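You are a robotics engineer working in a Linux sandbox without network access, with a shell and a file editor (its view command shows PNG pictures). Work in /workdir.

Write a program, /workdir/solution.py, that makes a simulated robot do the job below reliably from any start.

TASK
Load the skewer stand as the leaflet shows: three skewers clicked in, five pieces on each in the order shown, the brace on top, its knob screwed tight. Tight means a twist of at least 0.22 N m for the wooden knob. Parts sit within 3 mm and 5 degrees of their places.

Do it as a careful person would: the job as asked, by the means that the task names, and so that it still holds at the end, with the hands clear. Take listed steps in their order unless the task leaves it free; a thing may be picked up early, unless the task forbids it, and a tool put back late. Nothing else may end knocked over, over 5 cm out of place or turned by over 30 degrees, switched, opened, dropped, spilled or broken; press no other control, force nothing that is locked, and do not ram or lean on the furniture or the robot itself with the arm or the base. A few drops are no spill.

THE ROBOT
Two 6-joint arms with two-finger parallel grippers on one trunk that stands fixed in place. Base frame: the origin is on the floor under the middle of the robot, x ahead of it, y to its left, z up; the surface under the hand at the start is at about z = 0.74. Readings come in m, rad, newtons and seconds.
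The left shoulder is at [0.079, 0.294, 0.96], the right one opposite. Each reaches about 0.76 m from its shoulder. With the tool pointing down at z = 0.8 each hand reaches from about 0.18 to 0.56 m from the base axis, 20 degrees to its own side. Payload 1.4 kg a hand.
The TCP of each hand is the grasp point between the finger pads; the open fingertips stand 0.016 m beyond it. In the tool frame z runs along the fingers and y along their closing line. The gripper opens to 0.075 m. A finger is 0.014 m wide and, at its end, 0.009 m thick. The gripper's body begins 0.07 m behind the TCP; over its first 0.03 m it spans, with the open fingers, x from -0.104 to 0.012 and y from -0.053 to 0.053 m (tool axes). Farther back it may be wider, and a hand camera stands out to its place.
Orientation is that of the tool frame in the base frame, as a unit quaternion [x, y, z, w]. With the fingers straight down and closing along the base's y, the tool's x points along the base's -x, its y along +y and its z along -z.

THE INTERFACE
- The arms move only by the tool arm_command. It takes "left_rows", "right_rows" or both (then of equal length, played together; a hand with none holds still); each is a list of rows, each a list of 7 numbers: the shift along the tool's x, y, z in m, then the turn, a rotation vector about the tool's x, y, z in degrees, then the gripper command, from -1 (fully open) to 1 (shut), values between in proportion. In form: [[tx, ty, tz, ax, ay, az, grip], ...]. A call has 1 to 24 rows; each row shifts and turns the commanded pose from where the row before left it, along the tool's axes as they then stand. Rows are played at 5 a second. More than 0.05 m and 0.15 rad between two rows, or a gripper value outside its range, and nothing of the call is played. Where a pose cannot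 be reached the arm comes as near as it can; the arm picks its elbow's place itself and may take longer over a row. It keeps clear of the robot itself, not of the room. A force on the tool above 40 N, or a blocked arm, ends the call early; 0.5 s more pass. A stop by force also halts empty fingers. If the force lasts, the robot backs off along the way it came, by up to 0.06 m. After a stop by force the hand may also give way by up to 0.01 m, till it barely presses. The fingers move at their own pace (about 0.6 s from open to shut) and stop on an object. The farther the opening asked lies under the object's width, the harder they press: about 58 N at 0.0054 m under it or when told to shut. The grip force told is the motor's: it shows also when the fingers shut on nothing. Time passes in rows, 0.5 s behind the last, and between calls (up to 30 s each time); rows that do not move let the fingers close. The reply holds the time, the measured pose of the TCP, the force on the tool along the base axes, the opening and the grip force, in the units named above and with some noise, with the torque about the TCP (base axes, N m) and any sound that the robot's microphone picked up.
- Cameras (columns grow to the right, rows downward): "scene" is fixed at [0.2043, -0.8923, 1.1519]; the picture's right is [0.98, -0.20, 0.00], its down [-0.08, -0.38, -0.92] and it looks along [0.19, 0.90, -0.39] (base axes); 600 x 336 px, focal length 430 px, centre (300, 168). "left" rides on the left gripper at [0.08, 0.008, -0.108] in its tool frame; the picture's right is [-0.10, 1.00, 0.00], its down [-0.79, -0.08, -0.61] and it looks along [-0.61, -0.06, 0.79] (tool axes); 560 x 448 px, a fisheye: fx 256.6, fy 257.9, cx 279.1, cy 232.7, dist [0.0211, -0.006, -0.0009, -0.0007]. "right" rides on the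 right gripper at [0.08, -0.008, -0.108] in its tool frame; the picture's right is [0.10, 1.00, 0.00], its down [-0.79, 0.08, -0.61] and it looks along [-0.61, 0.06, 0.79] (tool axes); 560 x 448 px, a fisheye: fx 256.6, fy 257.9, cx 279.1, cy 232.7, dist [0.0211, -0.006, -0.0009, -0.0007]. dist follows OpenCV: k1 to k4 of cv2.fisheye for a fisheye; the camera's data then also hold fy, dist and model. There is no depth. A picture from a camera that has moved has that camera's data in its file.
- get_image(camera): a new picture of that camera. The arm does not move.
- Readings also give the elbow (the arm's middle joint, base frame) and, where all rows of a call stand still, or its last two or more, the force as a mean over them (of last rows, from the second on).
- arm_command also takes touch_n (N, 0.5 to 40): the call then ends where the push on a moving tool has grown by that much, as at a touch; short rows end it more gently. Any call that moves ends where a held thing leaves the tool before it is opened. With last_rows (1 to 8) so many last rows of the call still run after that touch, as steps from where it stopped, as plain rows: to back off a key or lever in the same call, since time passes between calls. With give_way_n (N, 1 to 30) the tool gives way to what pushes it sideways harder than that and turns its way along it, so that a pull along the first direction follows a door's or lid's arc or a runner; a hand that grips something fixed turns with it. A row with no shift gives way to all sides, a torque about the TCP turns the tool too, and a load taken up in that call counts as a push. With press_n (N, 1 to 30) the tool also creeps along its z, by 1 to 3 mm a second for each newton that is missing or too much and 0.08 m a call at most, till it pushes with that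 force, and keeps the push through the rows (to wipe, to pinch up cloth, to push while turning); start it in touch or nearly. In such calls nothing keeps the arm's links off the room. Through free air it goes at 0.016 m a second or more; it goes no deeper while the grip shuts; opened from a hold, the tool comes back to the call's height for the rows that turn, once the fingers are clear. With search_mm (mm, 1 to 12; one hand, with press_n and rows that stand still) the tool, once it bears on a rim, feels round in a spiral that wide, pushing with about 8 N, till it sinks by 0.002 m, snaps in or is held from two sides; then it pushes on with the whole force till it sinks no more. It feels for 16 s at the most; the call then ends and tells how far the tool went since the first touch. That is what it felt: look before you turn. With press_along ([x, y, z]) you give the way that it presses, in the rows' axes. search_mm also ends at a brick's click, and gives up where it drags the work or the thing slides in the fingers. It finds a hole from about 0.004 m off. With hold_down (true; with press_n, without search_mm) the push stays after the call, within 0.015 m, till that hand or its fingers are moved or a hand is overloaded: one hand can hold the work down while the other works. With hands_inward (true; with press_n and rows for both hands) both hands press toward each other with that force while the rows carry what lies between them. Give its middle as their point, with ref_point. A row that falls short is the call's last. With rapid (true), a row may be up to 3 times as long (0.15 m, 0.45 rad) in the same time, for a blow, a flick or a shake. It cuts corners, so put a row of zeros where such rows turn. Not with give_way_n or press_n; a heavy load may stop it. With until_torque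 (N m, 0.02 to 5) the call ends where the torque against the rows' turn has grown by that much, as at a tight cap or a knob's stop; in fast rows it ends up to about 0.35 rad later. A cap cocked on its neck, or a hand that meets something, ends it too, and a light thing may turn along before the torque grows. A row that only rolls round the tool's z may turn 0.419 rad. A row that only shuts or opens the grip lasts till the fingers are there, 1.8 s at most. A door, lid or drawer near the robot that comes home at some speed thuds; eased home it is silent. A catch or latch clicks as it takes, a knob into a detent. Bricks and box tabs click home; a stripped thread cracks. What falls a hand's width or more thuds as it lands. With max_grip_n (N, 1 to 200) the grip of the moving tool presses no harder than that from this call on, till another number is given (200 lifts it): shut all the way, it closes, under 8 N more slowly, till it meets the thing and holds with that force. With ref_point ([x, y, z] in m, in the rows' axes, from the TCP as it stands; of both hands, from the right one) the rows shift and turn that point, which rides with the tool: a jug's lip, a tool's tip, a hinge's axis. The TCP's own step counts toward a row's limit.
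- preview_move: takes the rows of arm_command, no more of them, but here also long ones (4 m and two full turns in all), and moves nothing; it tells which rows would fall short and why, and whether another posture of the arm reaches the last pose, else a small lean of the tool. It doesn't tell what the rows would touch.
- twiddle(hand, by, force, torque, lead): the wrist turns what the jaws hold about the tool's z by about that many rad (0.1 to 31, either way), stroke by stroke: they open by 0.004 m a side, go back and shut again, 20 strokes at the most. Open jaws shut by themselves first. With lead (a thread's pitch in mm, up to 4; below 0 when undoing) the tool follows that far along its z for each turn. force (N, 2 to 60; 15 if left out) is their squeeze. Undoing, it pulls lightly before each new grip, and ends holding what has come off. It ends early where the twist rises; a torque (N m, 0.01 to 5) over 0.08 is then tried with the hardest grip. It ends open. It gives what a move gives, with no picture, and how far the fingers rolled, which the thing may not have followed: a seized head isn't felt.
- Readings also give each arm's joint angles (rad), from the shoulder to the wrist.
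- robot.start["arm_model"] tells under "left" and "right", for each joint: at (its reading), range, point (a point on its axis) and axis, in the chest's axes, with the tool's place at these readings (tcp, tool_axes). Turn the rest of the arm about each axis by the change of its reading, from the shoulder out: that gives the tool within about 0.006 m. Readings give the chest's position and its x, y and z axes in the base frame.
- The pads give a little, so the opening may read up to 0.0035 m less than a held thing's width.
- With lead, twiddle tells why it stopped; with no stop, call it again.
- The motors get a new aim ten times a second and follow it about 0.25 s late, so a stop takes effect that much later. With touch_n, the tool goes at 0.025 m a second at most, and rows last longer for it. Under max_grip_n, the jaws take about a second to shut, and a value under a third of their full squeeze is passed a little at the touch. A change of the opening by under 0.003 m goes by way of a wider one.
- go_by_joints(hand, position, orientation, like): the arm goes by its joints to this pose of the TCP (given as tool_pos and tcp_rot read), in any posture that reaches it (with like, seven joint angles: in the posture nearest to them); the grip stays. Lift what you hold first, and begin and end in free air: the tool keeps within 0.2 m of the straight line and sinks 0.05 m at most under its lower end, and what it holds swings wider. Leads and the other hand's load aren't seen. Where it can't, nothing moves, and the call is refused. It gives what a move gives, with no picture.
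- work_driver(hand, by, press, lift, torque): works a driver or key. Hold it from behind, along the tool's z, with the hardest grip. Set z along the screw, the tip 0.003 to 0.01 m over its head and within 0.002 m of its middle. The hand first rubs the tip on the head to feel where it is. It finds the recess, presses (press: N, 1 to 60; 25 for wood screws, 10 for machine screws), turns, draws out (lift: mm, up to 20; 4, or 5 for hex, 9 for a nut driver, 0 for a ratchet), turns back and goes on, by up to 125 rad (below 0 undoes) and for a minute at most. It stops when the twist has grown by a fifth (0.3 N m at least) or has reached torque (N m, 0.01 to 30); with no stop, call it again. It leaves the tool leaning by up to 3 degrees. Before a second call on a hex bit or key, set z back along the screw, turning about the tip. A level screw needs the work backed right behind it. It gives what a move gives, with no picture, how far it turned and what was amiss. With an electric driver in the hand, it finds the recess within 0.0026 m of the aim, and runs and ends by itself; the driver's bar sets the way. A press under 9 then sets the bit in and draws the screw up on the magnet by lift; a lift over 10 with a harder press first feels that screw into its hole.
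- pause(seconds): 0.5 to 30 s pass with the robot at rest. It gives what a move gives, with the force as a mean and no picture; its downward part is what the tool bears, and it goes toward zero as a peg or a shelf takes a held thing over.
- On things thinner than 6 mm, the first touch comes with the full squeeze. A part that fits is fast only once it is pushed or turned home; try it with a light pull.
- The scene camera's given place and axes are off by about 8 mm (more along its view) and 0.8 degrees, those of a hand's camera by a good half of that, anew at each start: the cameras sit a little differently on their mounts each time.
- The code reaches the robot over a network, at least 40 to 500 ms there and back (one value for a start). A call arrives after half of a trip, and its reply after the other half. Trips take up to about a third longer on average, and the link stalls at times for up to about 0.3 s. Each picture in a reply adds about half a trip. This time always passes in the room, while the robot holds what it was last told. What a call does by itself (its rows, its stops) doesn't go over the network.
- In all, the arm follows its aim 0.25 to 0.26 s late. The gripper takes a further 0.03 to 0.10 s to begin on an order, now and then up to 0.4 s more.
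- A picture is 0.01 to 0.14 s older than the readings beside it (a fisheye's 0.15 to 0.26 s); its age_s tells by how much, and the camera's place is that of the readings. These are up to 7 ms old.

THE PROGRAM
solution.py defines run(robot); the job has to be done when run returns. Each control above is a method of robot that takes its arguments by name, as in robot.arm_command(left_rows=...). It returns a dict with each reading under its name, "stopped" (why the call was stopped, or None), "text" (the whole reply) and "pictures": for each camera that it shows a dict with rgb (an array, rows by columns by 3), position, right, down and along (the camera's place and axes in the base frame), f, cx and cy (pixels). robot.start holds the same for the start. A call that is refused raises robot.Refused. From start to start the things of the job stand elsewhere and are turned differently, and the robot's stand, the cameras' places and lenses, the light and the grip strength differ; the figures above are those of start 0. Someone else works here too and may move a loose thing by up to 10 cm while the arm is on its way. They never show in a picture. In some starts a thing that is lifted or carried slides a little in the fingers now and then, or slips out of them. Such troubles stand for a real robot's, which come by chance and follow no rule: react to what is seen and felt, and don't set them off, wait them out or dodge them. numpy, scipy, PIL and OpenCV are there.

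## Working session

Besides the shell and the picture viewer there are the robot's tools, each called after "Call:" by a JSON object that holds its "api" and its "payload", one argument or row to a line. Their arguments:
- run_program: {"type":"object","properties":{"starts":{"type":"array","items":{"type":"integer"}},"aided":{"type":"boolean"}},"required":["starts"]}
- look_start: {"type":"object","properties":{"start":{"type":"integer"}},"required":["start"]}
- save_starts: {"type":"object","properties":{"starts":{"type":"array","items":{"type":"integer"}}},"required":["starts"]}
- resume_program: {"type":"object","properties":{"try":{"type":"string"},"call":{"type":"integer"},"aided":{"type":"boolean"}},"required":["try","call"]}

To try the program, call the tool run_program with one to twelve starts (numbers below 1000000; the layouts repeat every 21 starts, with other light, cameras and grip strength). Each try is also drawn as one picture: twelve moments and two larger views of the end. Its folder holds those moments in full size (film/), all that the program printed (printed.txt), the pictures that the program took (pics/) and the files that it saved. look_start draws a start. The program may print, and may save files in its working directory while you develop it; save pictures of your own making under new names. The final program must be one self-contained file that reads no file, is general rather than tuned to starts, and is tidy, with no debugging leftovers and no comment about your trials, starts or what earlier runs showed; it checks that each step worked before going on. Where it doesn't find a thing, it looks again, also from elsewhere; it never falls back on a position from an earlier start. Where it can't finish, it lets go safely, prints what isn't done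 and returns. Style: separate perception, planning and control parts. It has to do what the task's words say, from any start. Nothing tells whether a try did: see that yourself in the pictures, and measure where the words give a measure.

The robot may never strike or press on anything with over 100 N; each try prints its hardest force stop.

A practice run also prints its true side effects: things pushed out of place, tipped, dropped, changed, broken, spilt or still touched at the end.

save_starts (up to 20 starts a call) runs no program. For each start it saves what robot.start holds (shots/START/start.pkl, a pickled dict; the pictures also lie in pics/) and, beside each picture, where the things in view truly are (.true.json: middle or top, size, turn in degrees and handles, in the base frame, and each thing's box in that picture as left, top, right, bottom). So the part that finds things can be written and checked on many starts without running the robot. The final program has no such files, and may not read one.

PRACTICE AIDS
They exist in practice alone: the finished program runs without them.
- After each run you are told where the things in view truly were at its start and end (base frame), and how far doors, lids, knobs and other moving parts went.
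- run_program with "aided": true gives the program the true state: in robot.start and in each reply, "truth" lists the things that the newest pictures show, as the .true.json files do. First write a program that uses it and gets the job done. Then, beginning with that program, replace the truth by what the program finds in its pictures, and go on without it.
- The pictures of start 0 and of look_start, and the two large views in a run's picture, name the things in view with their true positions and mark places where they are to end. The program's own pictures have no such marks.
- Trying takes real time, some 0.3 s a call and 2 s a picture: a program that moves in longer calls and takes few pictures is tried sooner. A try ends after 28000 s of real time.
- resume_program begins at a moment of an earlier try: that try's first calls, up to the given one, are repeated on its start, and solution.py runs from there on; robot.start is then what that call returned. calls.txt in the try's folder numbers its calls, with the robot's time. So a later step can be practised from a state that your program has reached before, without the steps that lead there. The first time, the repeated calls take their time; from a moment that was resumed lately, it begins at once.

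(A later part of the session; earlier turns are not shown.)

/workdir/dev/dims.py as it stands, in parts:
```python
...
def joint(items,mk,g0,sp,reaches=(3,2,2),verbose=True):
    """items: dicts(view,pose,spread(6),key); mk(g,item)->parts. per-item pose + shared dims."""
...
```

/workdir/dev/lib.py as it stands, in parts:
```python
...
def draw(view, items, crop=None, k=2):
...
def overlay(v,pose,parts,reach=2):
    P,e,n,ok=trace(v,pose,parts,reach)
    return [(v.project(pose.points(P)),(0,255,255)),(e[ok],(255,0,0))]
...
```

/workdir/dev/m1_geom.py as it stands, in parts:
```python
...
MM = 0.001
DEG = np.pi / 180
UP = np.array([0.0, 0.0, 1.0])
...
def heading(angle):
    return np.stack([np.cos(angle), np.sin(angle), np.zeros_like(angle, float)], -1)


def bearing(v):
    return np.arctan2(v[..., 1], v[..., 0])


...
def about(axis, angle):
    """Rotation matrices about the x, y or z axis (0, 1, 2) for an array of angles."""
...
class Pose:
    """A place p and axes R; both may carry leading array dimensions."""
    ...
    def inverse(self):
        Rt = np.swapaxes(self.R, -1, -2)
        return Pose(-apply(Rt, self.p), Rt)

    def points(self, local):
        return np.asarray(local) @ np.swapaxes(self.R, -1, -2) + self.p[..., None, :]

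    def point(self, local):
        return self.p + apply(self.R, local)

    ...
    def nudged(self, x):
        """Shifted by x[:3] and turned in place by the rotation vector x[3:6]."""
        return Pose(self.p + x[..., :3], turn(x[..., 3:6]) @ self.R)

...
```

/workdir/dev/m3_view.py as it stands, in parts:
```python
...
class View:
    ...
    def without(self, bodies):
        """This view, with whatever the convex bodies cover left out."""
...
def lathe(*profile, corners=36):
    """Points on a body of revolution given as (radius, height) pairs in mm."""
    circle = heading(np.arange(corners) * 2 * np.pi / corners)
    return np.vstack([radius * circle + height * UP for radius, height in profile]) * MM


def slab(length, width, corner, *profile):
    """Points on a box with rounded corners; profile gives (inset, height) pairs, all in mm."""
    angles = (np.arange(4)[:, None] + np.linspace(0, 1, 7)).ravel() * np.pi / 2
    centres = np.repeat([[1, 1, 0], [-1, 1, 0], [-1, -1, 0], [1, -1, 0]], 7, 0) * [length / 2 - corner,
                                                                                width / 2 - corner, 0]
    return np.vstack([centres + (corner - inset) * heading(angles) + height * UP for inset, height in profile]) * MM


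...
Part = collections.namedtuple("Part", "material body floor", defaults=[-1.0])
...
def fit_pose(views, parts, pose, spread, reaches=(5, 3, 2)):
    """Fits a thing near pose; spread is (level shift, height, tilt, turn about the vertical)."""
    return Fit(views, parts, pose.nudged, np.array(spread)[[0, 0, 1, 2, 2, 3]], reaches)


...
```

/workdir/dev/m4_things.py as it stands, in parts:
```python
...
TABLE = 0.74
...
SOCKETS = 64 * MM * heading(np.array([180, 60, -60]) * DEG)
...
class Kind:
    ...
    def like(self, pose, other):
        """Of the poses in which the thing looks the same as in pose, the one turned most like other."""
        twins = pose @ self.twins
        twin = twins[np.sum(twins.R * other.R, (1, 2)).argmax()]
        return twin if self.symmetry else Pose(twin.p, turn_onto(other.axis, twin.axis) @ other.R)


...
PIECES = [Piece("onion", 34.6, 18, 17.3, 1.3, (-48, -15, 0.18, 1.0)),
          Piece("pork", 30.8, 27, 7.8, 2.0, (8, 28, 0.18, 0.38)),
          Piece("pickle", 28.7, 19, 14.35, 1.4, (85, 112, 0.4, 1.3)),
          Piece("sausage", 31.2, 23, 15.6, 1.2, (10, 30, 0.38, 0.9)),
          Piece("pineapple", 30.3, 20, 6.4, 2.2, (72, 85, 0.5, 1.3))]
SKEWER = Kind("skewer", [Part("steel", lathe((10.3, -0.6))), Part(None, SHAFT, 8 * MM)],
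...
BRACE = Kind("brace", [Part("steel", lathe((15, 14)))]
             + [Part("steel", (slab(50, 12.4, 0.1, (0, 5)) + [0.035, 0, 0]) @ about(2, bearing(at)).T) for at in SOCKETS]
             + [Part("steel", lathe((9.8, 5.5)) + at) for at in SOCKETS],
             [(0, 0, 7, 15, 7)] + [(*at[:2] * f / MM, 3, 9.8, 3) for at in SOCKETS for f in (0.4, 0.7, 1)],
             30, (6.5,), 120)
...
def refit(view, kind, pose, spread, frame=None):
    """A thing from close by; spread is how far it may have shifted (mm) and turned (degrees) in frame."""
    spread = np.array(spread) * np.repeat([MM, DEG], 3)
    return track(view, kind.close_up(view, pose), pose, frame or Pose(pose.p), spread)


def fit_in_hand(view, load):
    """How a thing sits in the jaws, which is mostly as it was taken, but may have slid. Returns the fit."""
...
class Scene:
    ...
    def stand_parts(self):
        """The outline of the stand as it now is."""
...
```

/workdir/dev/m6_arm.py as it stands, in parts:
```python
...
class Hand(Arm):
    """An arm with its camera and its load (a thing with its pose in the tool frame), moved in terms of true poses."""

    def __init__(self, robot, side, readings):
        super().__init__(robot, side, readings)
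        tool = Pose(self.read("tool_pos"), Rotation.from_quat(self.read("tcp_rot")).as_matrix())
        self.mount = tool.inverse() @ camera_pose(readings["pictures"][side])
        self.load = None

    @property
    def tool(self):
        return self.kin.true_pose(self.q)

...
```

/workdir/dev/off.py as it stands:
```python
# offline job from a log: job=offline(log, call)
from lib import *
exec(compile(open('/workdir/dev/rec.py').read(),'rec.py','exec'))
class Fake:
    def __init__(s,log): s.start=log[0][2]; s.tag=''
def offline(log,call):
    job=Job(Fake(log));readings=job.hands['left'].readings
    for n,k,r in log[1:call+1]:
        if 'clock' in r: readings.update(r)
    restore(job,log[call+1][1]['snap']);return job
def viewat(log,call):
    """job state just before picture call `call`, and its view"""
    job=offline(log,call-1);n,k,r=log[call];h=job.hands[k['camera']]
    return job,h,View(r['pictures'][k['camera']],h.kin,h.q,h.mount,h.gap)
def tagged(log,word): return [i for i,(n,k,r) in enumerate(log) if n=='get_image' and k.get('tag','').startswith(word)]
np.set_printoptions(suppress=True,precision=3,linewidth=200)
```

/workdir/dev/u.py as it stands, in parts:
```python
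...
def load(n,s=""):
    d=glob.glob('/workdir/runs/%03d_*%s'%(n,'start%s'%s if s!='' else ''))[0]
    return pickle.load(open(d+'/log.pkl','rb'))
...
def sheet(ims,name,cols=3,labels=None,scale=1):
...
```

View /workdir/v/a.png

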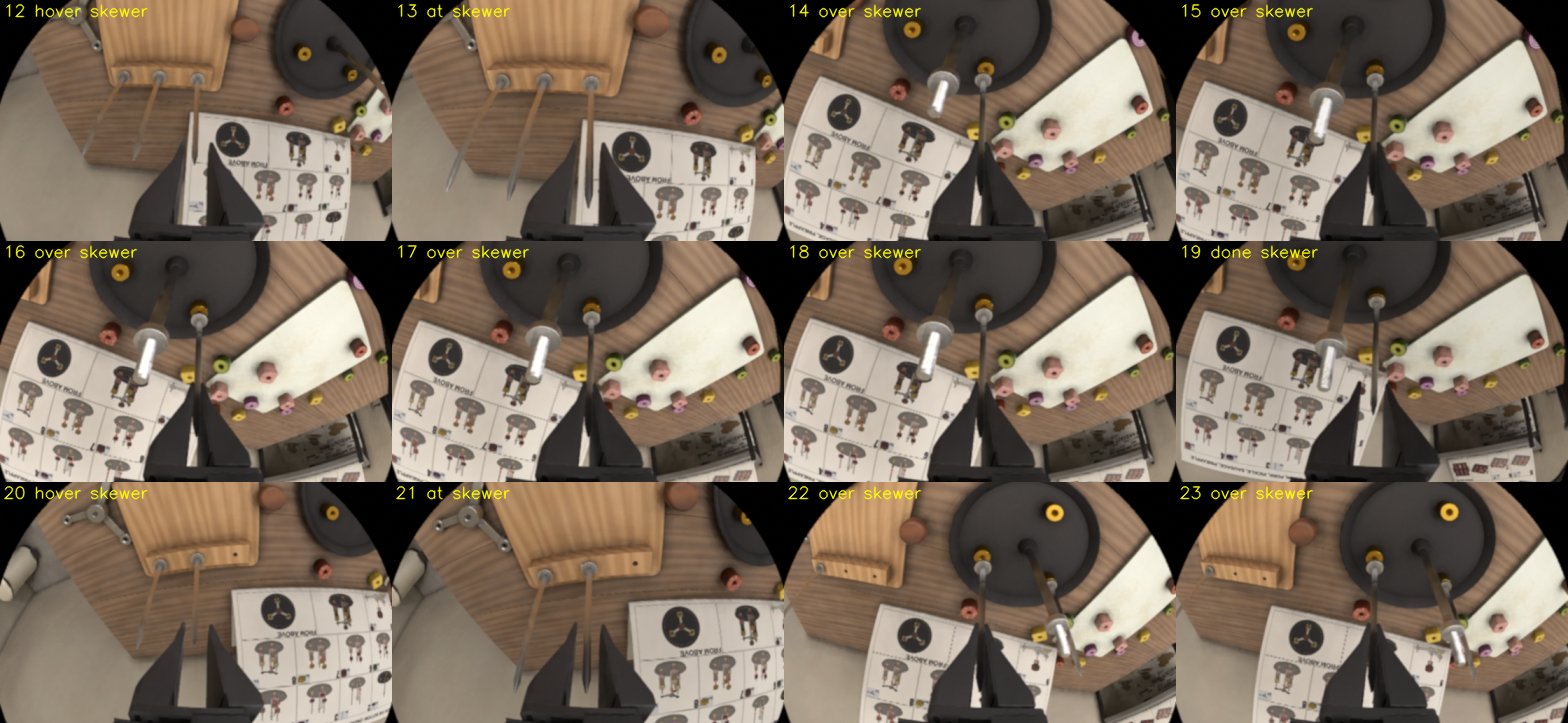

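```bash
cd /workdir; awk '/^\[486/,/^\[606/' runs/018_start7/printed.txt | grep -v "aim \[" | cut -c1-130 | grep -v "stopped in" | head -64; cd dev; python - <<'E'
from off import *
log=load(18,7)
I=[i for w in ('hover brace','at brace','over brace','set down','done brace') for i in tagged(log,w) if i>480];I.sort()
ims=[];lab=[]
for c in I:
    T=[t for t in log[c][2]['truth'] if 'brace' in t['name']]
    print(c,log[c][1]['tag'],T and (T[0]['centre'],T[0]['tilt'],T[0]['yaw'],T[0]['foot_top_z']))
for c in [I[k] for k in (0,1,2,3,5,-8,-7,-6,-5)]:
    job,h,v=viewat(log,c);it=[]
    if h.load: it=overlay(v,v.tool@h.load.pose,h.load.kind.parts)
    ims.append(draw(v,it,k=1));lab.append('%d %s'%(c,log[c][1]['tag']))
sheet(ims,'a',3,lab)
E
```

```text
[486 777s] brace right [ 439.08 -506.75  743.83] to [ 438.89 -119.69  895.5 ] cost 0.14 tilt 12 hold 18
    examine [-0.24 -3.23  1.39] tilt 6 agree 0.79
    at [1.58 0.55 0.44] [ 0.12 -0.02  0.39] agree 0.71 err [ 2.11 -3.89  3.25]
    gap 27.1 held [-0.93  0.53 -0.73]
    in hand [ 1.15 -0.08 -0.58] [-1.92  1.18 -4.98] agree 0.62
    stand [-0.5  -0.33 -0.3 ] [-0.31  0.21 -0.15] agree 0.71
    miss [4.65 1.9 ] height 20.8 lean 1.6
    in hand [ 0.8  -0.42 -1.97] [ 0.29  1.81 -0.27] agree 0.68
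    stand [ 0.7  -1.2   0.38] [-0.25  0.21 -0.6 ] agree 0.67
    miss [2.69 0.  ] height 5.2 lean 2.0
    in hand [0.22 0.34 0.22] [ 0.41  0.75 -0.69] agree 0.60
    stand [-0.5  -0.16 -0.04] [-0.28  0.25 -0.28] agree 0.71
    miss [-1.22  1.07] height 3.3 lean 2.0
    dipped -2.5 off [ 0.27 -0.12] F [-1.3 -1.3  2.8]
    lowered 1.7 of 31.5 off [-3.38 -1.05] F [ 0.  -1.3 -1.1] gap 27.2
    in hand [ 0.25  0.3  -0.38] [-0.42  1.07 -0.7 ] agree 0.61
    stand [-0.15 -0.15  0.03] [-0.26  0.16 -0.2 ] agree 0.70
    miss [6.87 2.64] height 18.6 lean 5.0
    in hand [ 0.25 -0.56 -0.63] [1.04 0.25 0.23] agree 0.64
    stand [-0.36  0.72  0.67] [-0.16  0.29 -0.21] agree 0.69
    miss [0.51 0.81] height 4.3 lean 1.2
    dipped -2.8 off [ 0.26 -0.39] F [-2.6 -2.1  1.6]
    lowered -3.3 of 31.5 off [-0.18 -1.19] F [-2.1 -1.2 -1.9] gap 27.2
    in hand [0.03 0.04 0.12] [-0.26  0.45 -0.3 ] agree 0.62
    stand [-0.24  0.07  0.69] [-0.18  0.19 -0.34] agree 0.69
    miss [1.16 0.17] height 25.9 lean 2.0
    in hand [ 0.06 -0.08 -0.41] [-0.09  0.13  0.08] agree 0.62
    stand [ 0.57 -1.01  0.24] [-0.19  0.2  -0.59] agree 0.69
    miss [ 1.35 -0.8 ] height 3.8 lean 1.8
    dipped -3.4 off [0.35 1.31] F [-1.3 -0.6  3.7]
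    lowered -3.2 of 31.5 off [-1.14  0.29] F [-1.1 -0.1  0.5] gap 27.2
    in hand [ 0.31  0.11 -0.32] [-0.12  1.88 -0.71] agree 0.62
    stand [-0.3  -0.45 -0.05] [-0.22  0.24 -0.42] agree 0.72
    miss [0.86 1.01] height 19.4 lean 3.7
    in hand [ 0.06 -0.08  0.14] [0.32 0.11 0.06] agree 0.63
    stand [-0.8   0.12  0.27] [-0.13  0.34 -0.39] agree 0.72
    miss [-0.14  0.86] height 10.8 lean 0.7
    dipped -3.4 off [ 1.17 -0.13] F [-0.6  0.1  1.9]
    lowered -3.3 of 31.5 off [ 0.65 -0.9 ] F [-2.3 -0.7 -0.1] gap 27.2
    in hand [-0.77  0.47  2.26] [ 0.7  -0.85 -0.26] agree 0.58
    stand [ 0.43 -0.72  0.35] [-0.15  0.24 -0.41] agree 0.70
    miss [ 0.07 -2.04] height 23.0 lean 2.0
    in hand [-0.02 -0.18 -0.34] [-0.01 -0.18  0.22] agree 0.59
    stand [ 0.08 -1.18 -0.03] [-0.17  0.38 -0.52] agree 0.72
    miss [ 0.39 -0.72] height 8.6 lean 0.8
    dipped -2.0 off [0.47 1.02] F [-1.6 -0.4  2.1]
    lowered -1.6 of 31.5 off [-0.61  0.09] F [ 0.1 -0.5 -0.4] gap 27.2
    in hand [ 0.16 -0.08 -0.56] [-0.19  0.3  -0.04] agree 0.59
    stand [ 0.46 -1.25 -0.11] [-0.26  0.24 -0.45] agree 0.74
    miss [2.4  3.99] height 16.7 lean 2.0
    in hand [-0.16  0.09  0.69] [ 0.13 -0.2  -0.03] agree 0.59
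    stand [-1.29 -0.35  0.15] [-0.18  0.47 -0.34] agree 0.75
    miss [-1.57  0.64] height 12.1 lean 0.5
    dipped -1.9 off [ 1.1  -0.57] F [-0.7 -1.3  4.3]
    lowered -1.8 of 31.5 off [-1.07 -0.16] F [-0.9  1.4  0.5] gap 27.2
Setback with the brace: it doesn't go on
    in hand [-0.04 -0.8   1.38] [-4.46 -0.19  2.42] agree 0.51
[568 886s] brace right [ 274.58 -557.96  742.26] to [ 438.89 -119.69  895.5 ] cost 0.13 tilt 18 hold 18
    examine [ 0.81 -1.16 -1.24] tilt 1 agree 0.74
    at [ 1.05 -0.63  0.32] [ 0.36 -0.13  0.35] agree 0.64 err [-1.32 -0.82  1.09]
    gap 27.0 held [0.13 1.72 1.13]
    in hand [ 0.61  0.03 -1.91] [-1.99  1.03 -6.8 ] agree 0.65
    stand [-0.57  0.94 -0.04] [-0.1   0.15  0.02] agree 0.72
    miss [3.43 2.8 ] height 21.8 lean 1.2
489 hover brace ([0.418, -0.525, 0.751], 7, -10.0, [0.734, 0.768])
492 at brace ([0.418, -0.525, 0.751], 7, -10.0, [0.734, 0.768])
497 over brace ([0.428, -0.135, 0.949], 1, 36.0, [0.941, 0.957])
503 over brace ([0.43, -0.134, 0.932], 1, 30.0, [0.923, 0.94])
511 over brace ([0.434, -0.135, 0.93], 2, 29.0, [0.92, 0.941])
519 over brace ([0.427, -0.137, 0.945], 1, 30.0, [0.936, 0.954])
522 over brace ([0.433, -0.135, 0.931], 4, 29.0, [0.919, 0.942])
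529 over brace ([0.434, -0.133, 0.952], 2, 30.0, [0.942, 0.963])
531 over brace ([0.434, -0.133, 0.93], 3, 29.0, [0.919, 0.94])
536 over brace ([0.433, -0.134, 0.945], 1, 30.0, [0.937, 0.954])
539 over brace ([0.433, -0.135, 0.937], 4, 29.0, [0.925, 0.949])
544 over brace ([0.433, -0.133, 0.951], 2, 29.0, [0.941, 0.96])
548 over brace ([0.433, -0.135, 0.936], 3, 29.0, [0.924, 0.947])
553 over brace ([0.431, -0.136, 0.943], 2, 30.0, [0.933, 0.954])
557 over brace ([0.434, -0.133, 0.94], 4, 29.0, [0.928, 0.951])
565 set down brace ([0.249, -0.568, 0.77], 3, -31.0, [0.758, 0.781])
570 hover brace ([0.249, -0.57, 0.747], 0, -30.0, [0.74, 0.754])
573 at brace ([0.249, -0.57, 0.747], 0, -30.0, [0.74, 0.754])
577 over brace ([0.43, -0.136, 0.95], 1, 38.0, [0.942, 0.959])
582 over brace ([0.43, -0.134, 0.934], 2, 30.0, [0.925, 0.943])
587 over brace ([0.434, -0.133, 0.948], 2, 30.0, [0.939, 0.958])
597 over brace ([0.431, -0.133, 0.931], 3, 30.0, [0.92, 0.942])
606 done brace ([0.429, -0.135, 0.902], 0, 30.0, [0.895, 0.909])
```

View /workdir/v/a.png

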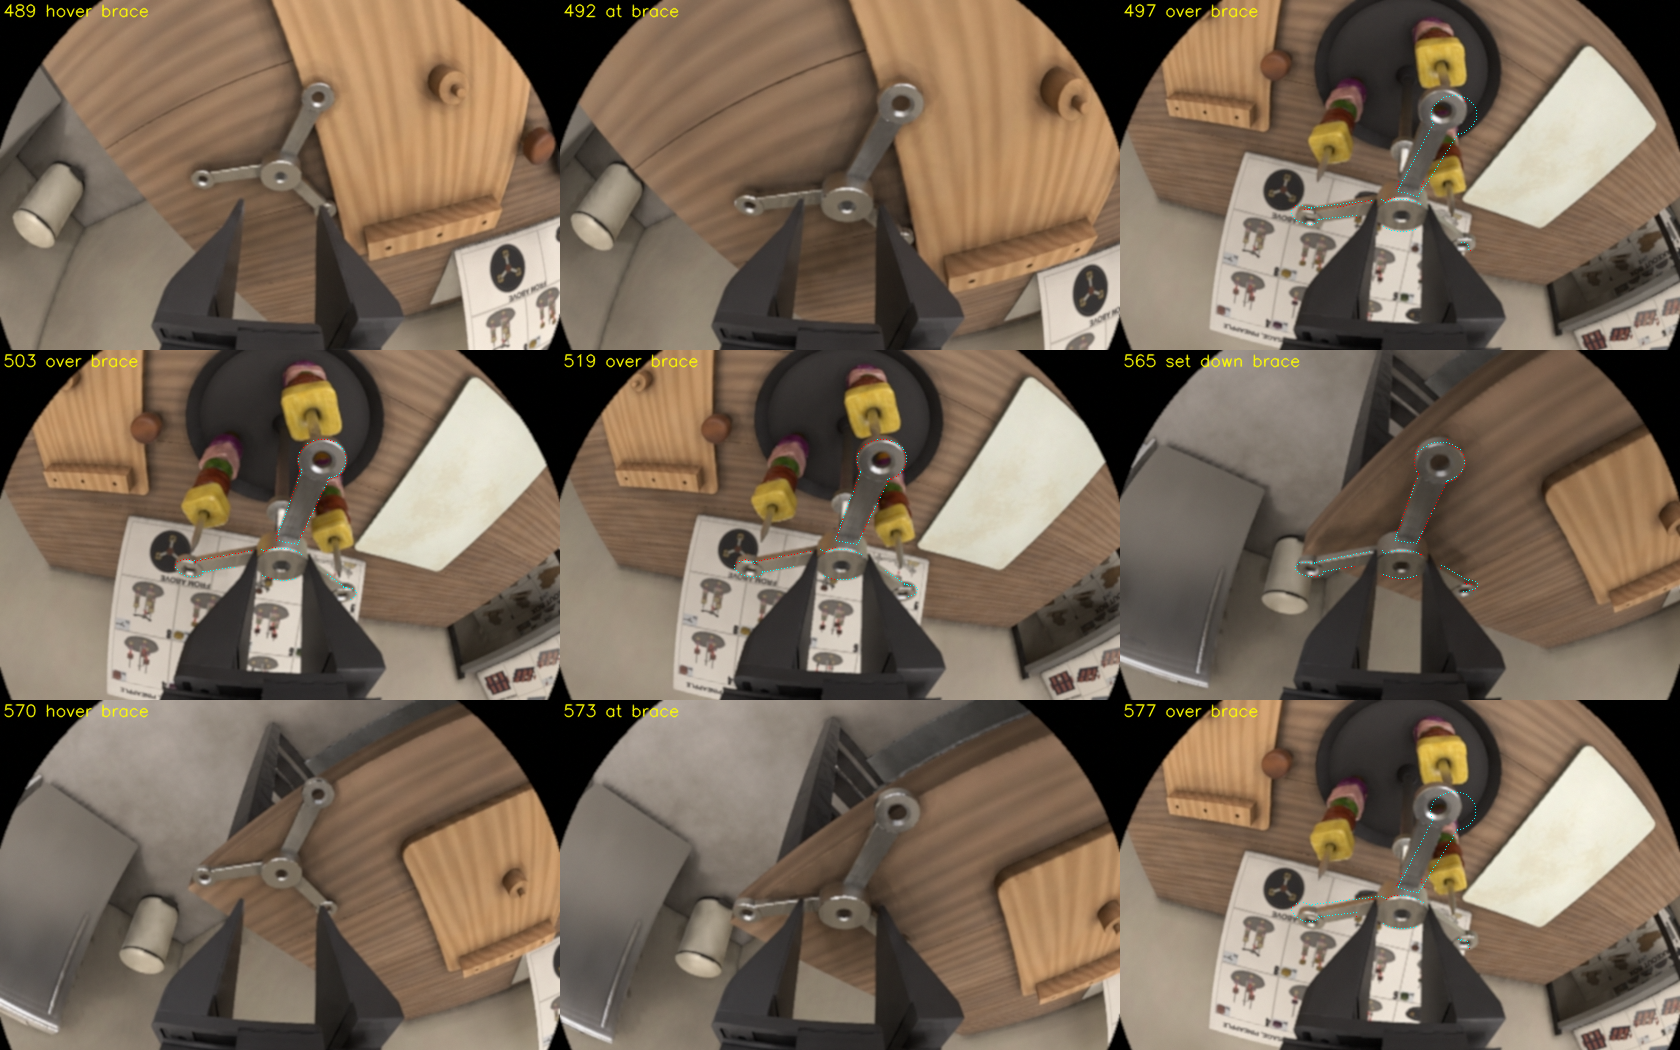

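```bash
cd /workdir/dev; cat dims.py; python - <<'E'
from off import *
log=load(18,7);ims=[]
for c in (573,511,606,633):
    if log[c][0]!='get_image': c=[i for i in tagged(log,'') if i>=c-3][0]
    im=log[c][2]['pictures']['right']['rgb'];ims.append(im[60:290,150:400]);print(c)
sheet(ims,'a',2,None,3.2)
E
```

```text
from off import *
def joint(items,mk,g0,sp,reaches=(3,2,2),verbose=True):
    """items: dicts(view,pose,spread(6),key); mk(g,item)->parts. per-item pose + shared dims."""
    g=np.array(g0,float);g0=g.copy();sp=np.array(sp,float)
    for it in items: it['x']=np.zeros(6)
    for reach in reaches:
        H=np.diag(1/sp**2);b=(g-g0)/sp**2;allr=[];blocks=[]
        for it in items:
            v=it['view'];s6=np.array(it['spread']);pose=it['pose'].nudged(it['x']*s6);parts=mk(g,it)
            P,e,n,ok=trace(v,pose,parts,reach);P,e,n=P[ok],e[ok],n[ok]
            if len(P)<10: continue
            uv=v.project(pose.points(P));r=((uv-e)*n).sum(1)
            def res(g2):
                S=[silhouette(v,pose,p.body,1.0) for p in mk(g2,it)];U=np.vstack([s[1] for s in S]);N=np.vstack([s[2] for s in S])
                j=(norm(uv[:,None]-U[None])+3*norm(n[:,None]-N[None])).argmin(1);return ((U[j]-e)*N[j]).sum(1)
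            Jg=np.stack([np.clip((res(g+d)-res(g-d))/0.5,-4,4) for d in np.eye(len(g))*0.25],1)
            Jx=np.stack([(((v.project(it['pose'].nudged((it['x']+d)*s6).points(P))-e)*n).sum(1)-r)*1e3 for d in np.eye(6)*1e-3],1)
            w=1/(1+(r/(reach/3))**2)/0.36
            A=Jx.T@(Jx*w[:,None])+np.eye(6);B=Jx.T@(Jg*w[:,None]);a=Jx.T@(w*r)+it['x']
            H=H+Jg.T@(Jg*w[:,None])-B.T@np.linalg.solve(A,B);b=b+Jg.T@(w*r)-B.T@np.linalg.solve(A,a);blocks.append((it,A,B,a));allr.append(r)
        d=-np.linalg.solve(H,b);g=g+d
        for it,A,B,a in blocks: it['x']=it['x']-np.linalg.solve(A,a+B@d)
        if verbose: print(g.round(2),'med %.2f'%np.median(abs(np.concatenate(allr))),len(np.concatenate(allr)),flush=True)
    print('sd',np.sqrt(np.diag(np.linalg.inv(H))).round(2))
    return g
573
511
606
633
```

View /workdir/v/a.png

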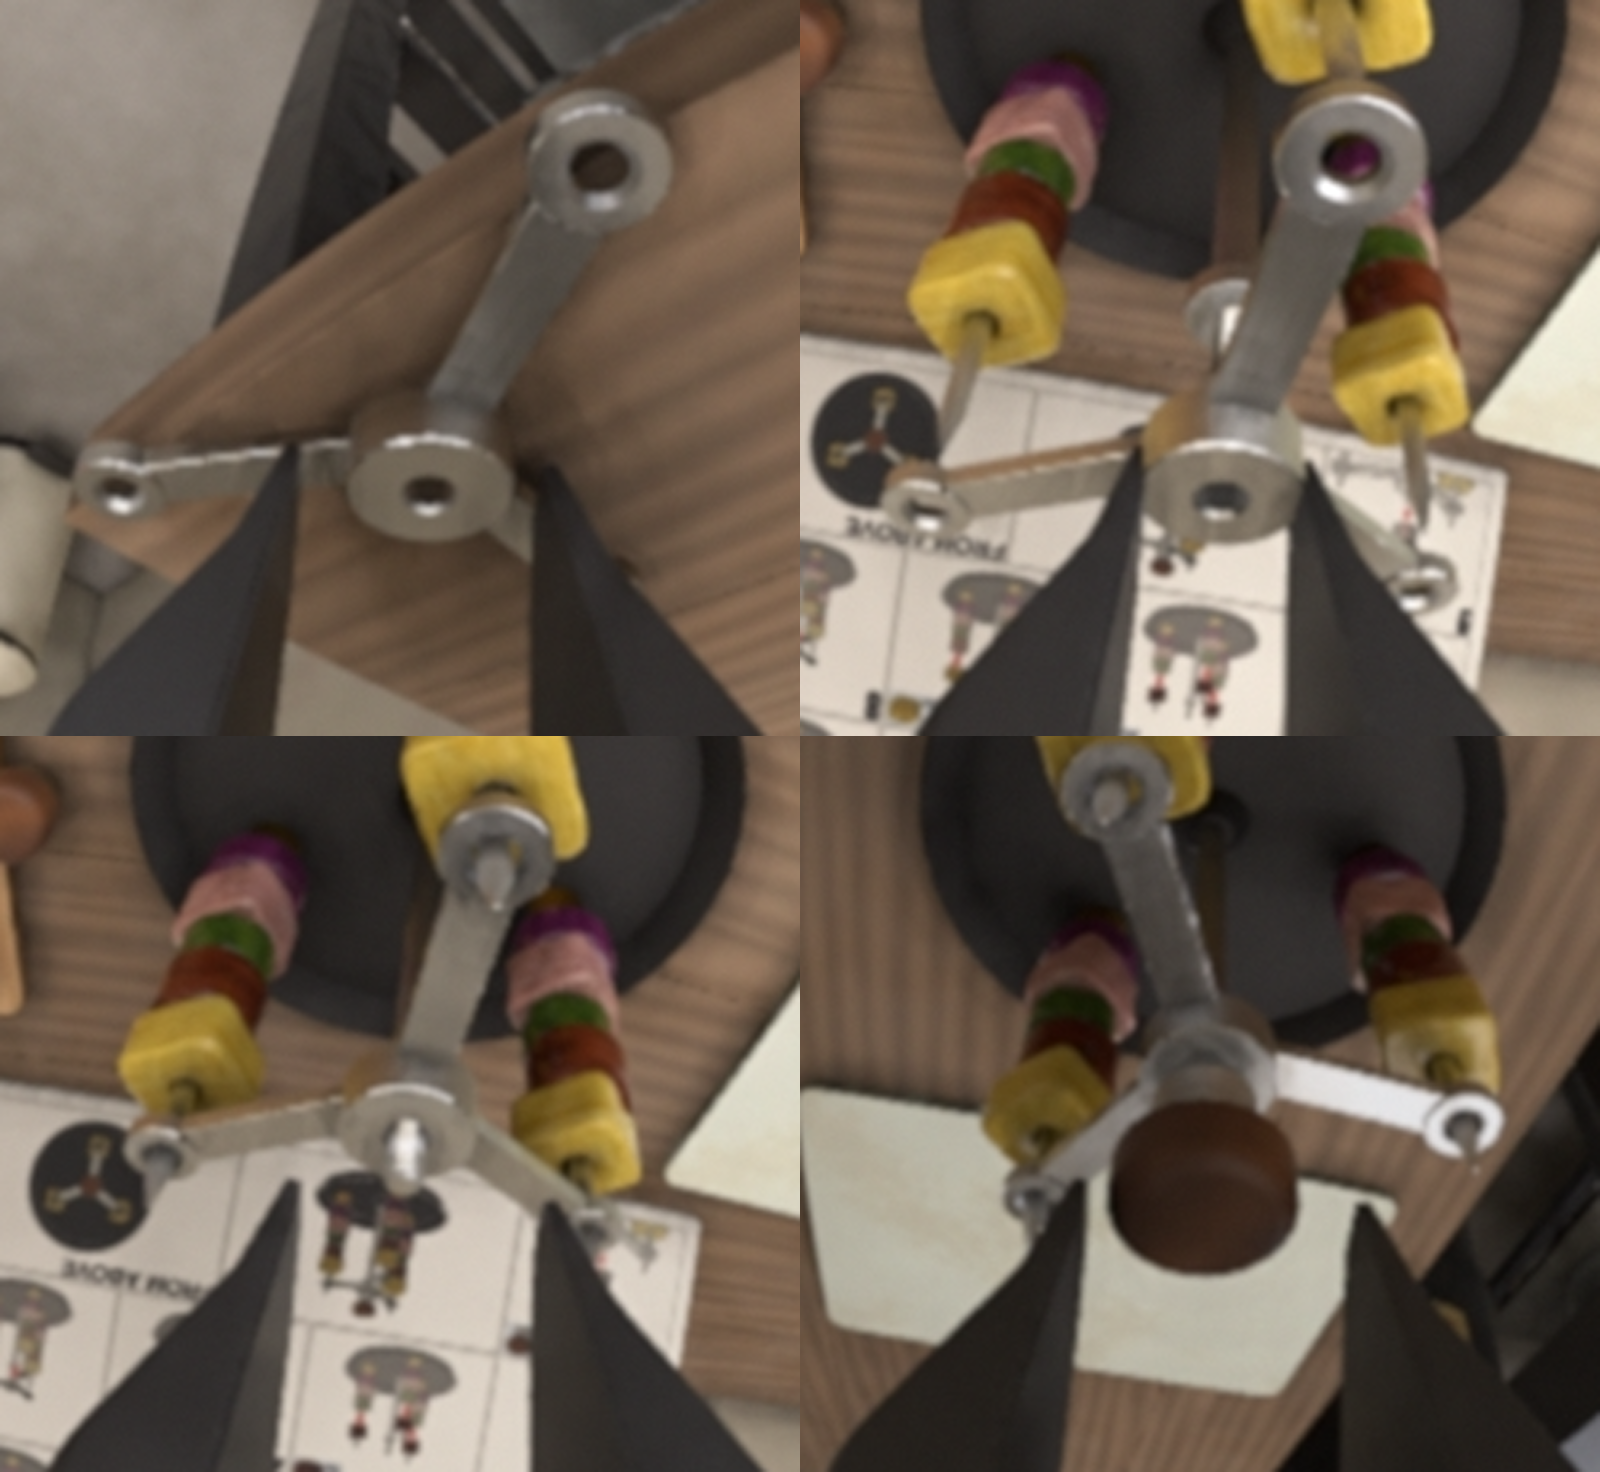

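```bash
cd /workdir/dev; cat > t24.py <<'E'
from dims import *
log=load(18,7);items=[]
def mk(g,it=None):
    hr,hz,rr,rz,aw,az,hh,rh=g
    return ([Part(None,lathe((hr,hz)))]+[Part(None,(slab(40,aw,0.1,(0,az))+[0.035,0,0])@about(2,bearing(at)).T) for at in SOCKETS]
        +[Part(None,lathe((rr,rz))+at) for at in SOCKETS]+[Part(None,lathe((hh,hz+0.01)))]+[Part(None,lathe((rh,rz+0.01))+at) for at in SOCKETS])
for c in tagged(log,'over brace')+tagged(log,'done brace')+tagged(log,'over knob'):
    job,h,v=viewat(log,c);S=job.scene;T=log[c][2]['truth']
    st=np.array([t['centre'] for t in T if 'stand' in t['name']][0])*[1,1,0]+[0,0,TABLE]
    vv=v.without([(v.tool@h.load.pose).points(p.body) for p in h.load.kind.parts]) if h.load else v
    f=fit_pose([vv],S.stand_parts(),S.stand,(4*MM,3*MM,0.5*DEG,1*DEG),(8,4,2,2))
    b=[t for t in T if 'brace' in t['name']][0];yaw=(b['yaw']-90)*DEG
    true=f.pose@Pose(np.array(b['centre'])-st-0.016*heading(np.array(yaw))-0.007*UP,about(2,yaw+np.pi))
    row=[]
    for t in T:
        if 'pineapple' in t['name'] and t['centre'][2]>0.85:
            p=f.pose@Pose(np.array(t['centre'])-st,about(2,t['yaw']*DEG));g=refit(vv,PIECES[4],p,(3,3,3,1,1,3));row.append(((g.pose.p-p.p)/MM).round(1).tolist())
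    e=None
    if h.load and h.load.kind is BRACE:
        g=fit_in_hand(v,h.load);e=(g.pose.p-true.p)/MM
        true=BRACE.like(true,g.pose);print(c,'brace err',e.round(1),'tool frame',(v.tool.inverse().point(true.p)/MM).round(1),'tilt',b['tilt'],'pine',row)
        items.append(dict(view=v,pose=true,spread=[0.7*MM,0.7*MM,0.8*MM,2.5*DEG,2.5*DEG,0.7*DEG]))
    else:
        print(c,row);items.append(dict(view=vv,pose=true,spread=[0.7*MM,0.7*MM,0.5*MM,.5*DEG,.5*DEG,0.7*DEG]))
import pickle;pickle.dump([(it['pose'].p,it['pose'].R) for it in items],open('/tmp/bposes.pkl','wb'))
g=joint(items,mk,[15,14,10,6,12.4,5,4.6,4.3],[1,2,1,2,1,2,1,1],(4,3,2,2))
print(np.array([it['x']*it['spread']/np.repeat([MM,DEG],3) for it in items]).round(1))
ims=[draw(it['view'],overlay(it['view'],it['pose'].nudged(it['x']*it['spread']),mk(g)),(275,175,125),3) for it in (items[2],items[-3])]
sheet(ims,'a',2)
E
python t24.py
```

```text
497 brace err [-1.3 -0.4  0.7] tool frame [ 3.9  0.1 23.4] tilt 1 pine [[-4.6, 0.3, 6.0], [-2.8, -1.7, 3.2]]
503 brace err [-3.3 -0.7  2.2] tool frame [ 3.7 -0.4 23.4] tilt 1 pine [[-4.7, 0.7, 5.6], [-3.6, -2.1, 3.7]]
511 brace err [-3.8 -1.   2.3] tool frame [ 3.7  0.1 23.8] tilt 2 pine [[-4.0, 0.6, 4.7], [-3.4, -2.1, 3.3]]
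519 brace err [-3.9 -0.   2.6] tool frame [ 4.1 -0.5 23.5] tilt 1 pine [[-4.8, 0.7, 6.1], [-3.4, -2.0, 4.0]]
522 brace err [-4.4 -0.7  2.3] tool frame [ 4.  -0.7 23. ] tilt 4 pine [[-3.7, 0.3, 3.7], [-3.3, -1.8, 2.9]]
529 brace err [-3.7 -1.2  3. ] tool frame [ 4.9 -0.  23.4] tilt 2 pine [[-4.3, 0.7, 5.5], [-3.8, -2.2, 4.4]]
531 brace err [-5.  -0.8  2.8] tool frame [ 3.8 -0.7 23.3] tilt 3 pine [[-3.9, 0.5, 4.1], [-3.3, -1.7, 3.0]]
536 brace err [-5.2 -1.7  3.4] tool frame [ 4.3  0.3 23.5] tilt 1 pine [[-6.1, 0.8, 6.3], [-3.6, -1.9, 3.7]]
539 brace err [-4.8 -0.8  2.8] tool frame [ 4.8 -0.7 23. ] tilt 4 pine [[-4.1, 0.2, 2.9], [-2.8, -1.3, 2.2]]
544 brace err [-2.9 -0.8  1.1] tool frame [ 4.8 -0.1 22.9] tilt 2 pine [[-6.0, 0.9, 6.2], [-4.1, -2.3, 4.5]]
548 brace err [-3.8 -0.4  1.6] tool frame [ 4.3 -0.8 23.4] tilt 3 pine [[-4.0, 0.2, 3.0], [-3.1, -1.5, 2.5]]
553 brace err [-3.8 -1.1  2.7] tool frame [ 4.8 -0.2 23.8] tilt 2 pine [[-5.4, 0.6, 5.0], [-3.5, -2.1, 3.6]]
557 brace err [-3.3 -1.   1.1] tool frame [ 4.5 -0.2 23. ] tilt 4 pine [[-4.7, 0.5, 4.0], [-3.8, -2.2, 3.4]]
577 brace err [-1.4  0.   0.8] tool frame [ 4.4 -0.4 24. ] tilt 1 pine [[-5.8, 0.3, 6.4], [-2.6, -1.9, 3.2]]
582 brace err [-1.5 -0.6  0.5] tool frame [ 4.8  0.5 23.3] tilt 2 pine [[-5.6, 0.9, 5.6], [-4.3, -2.5, 5.2]]
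587 brace err [-2.5 -0.8  1.3] tool frame [ 4.8  0.  23.8] tilt 2 pine [[-5.8, 1.1, 6.5], [-3.5, -1.8, 4.3]]
597 brace err [-2.7 -1.   0.7] tool frame [ 4.3  0.4 23.6] tilt 3 pine [[-5.0, 0.5, 4.3], [-3.9, -2.2, 3.7]]
606 [[-1.5, -0.3, 1.1], [-1.4, -0.6, 1.8]]
615 [[-2.5, -1.2, 4.1], [-0.8, -0.8, 1.1]]
620 [[-2.4, -0.9, 3.9], [-1.8, -2.0, -0.1]]
[15.05 14.23 10.07  6.13 12.74  5.13  4.66  4.24] med 1.16 4798
[15.06 14.27 10.17  6.04 12.78  5.14  4.69  4.26] med 0.78 4773
[15.06 14.27 10.24  5.96 12.75  5.15  4.71  4.28] med 0.62 4737
[15.08 14.24 10.28  5.89 12.72  5.14  4.71  4.28] med 0.56 4744
sd [0.03 0.15 0.02 0.16 0.03 0.16 0.04 0.02]
[[-0.1 -0.1 -0.5 -0.9 -0.  -0.8]
 [-0.7 -0.  -0.1 -0.  -0.4 -0.1]
 [-0.2 -0.4  0.1  0.1 -0.4  0.4]
 [-0.   0.5 -0.4 -1.   0.6 -0.7]
 [-0.3  0.1 -0.1  0.5 -1.3 -0.2]
 [ 0.  -0.1  0.3  0.3 -1.6 -0.4]
 [-0.8 -0.   0.3  0.7 -0.3  0.4]
 [-0.7 -0.7  0.3  0.  -0.1 -0.3]
 [-1.4 -0.1  0.4 -0.2  0.1  0.5]
 [ 0.4 -0.3  0.   0.8  0.1  0.3]
 [-1.9 -0.5  0.8  0.1  1.1  0.6]
 [-1.3 -0.2  0.3  0.   0.5 -0.2]
 [-1.6 -0.7  0.4  0.4  0.9  0.6]
 [-0.   0.3 -0.6 -0.7 -0.6 -0.9]
 [ 0.4 -0.5 -0.7 -0.7 -1.1  0. ]
 [ 0.  -0.3 -0.2 -0.9 -1.4 -0.3]
 [-0.3 -0.6  0.2  0.1 -0.6  0. ]
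 [ 0.4  0.1  0.  -0.1  0.4 -0. ]
 [-0.1  0.5 -0.2 -0.6 -0.3 -0.2]
 [-0.2  0.5 -0.1 -0.6 -0.3 -0.2]]
```

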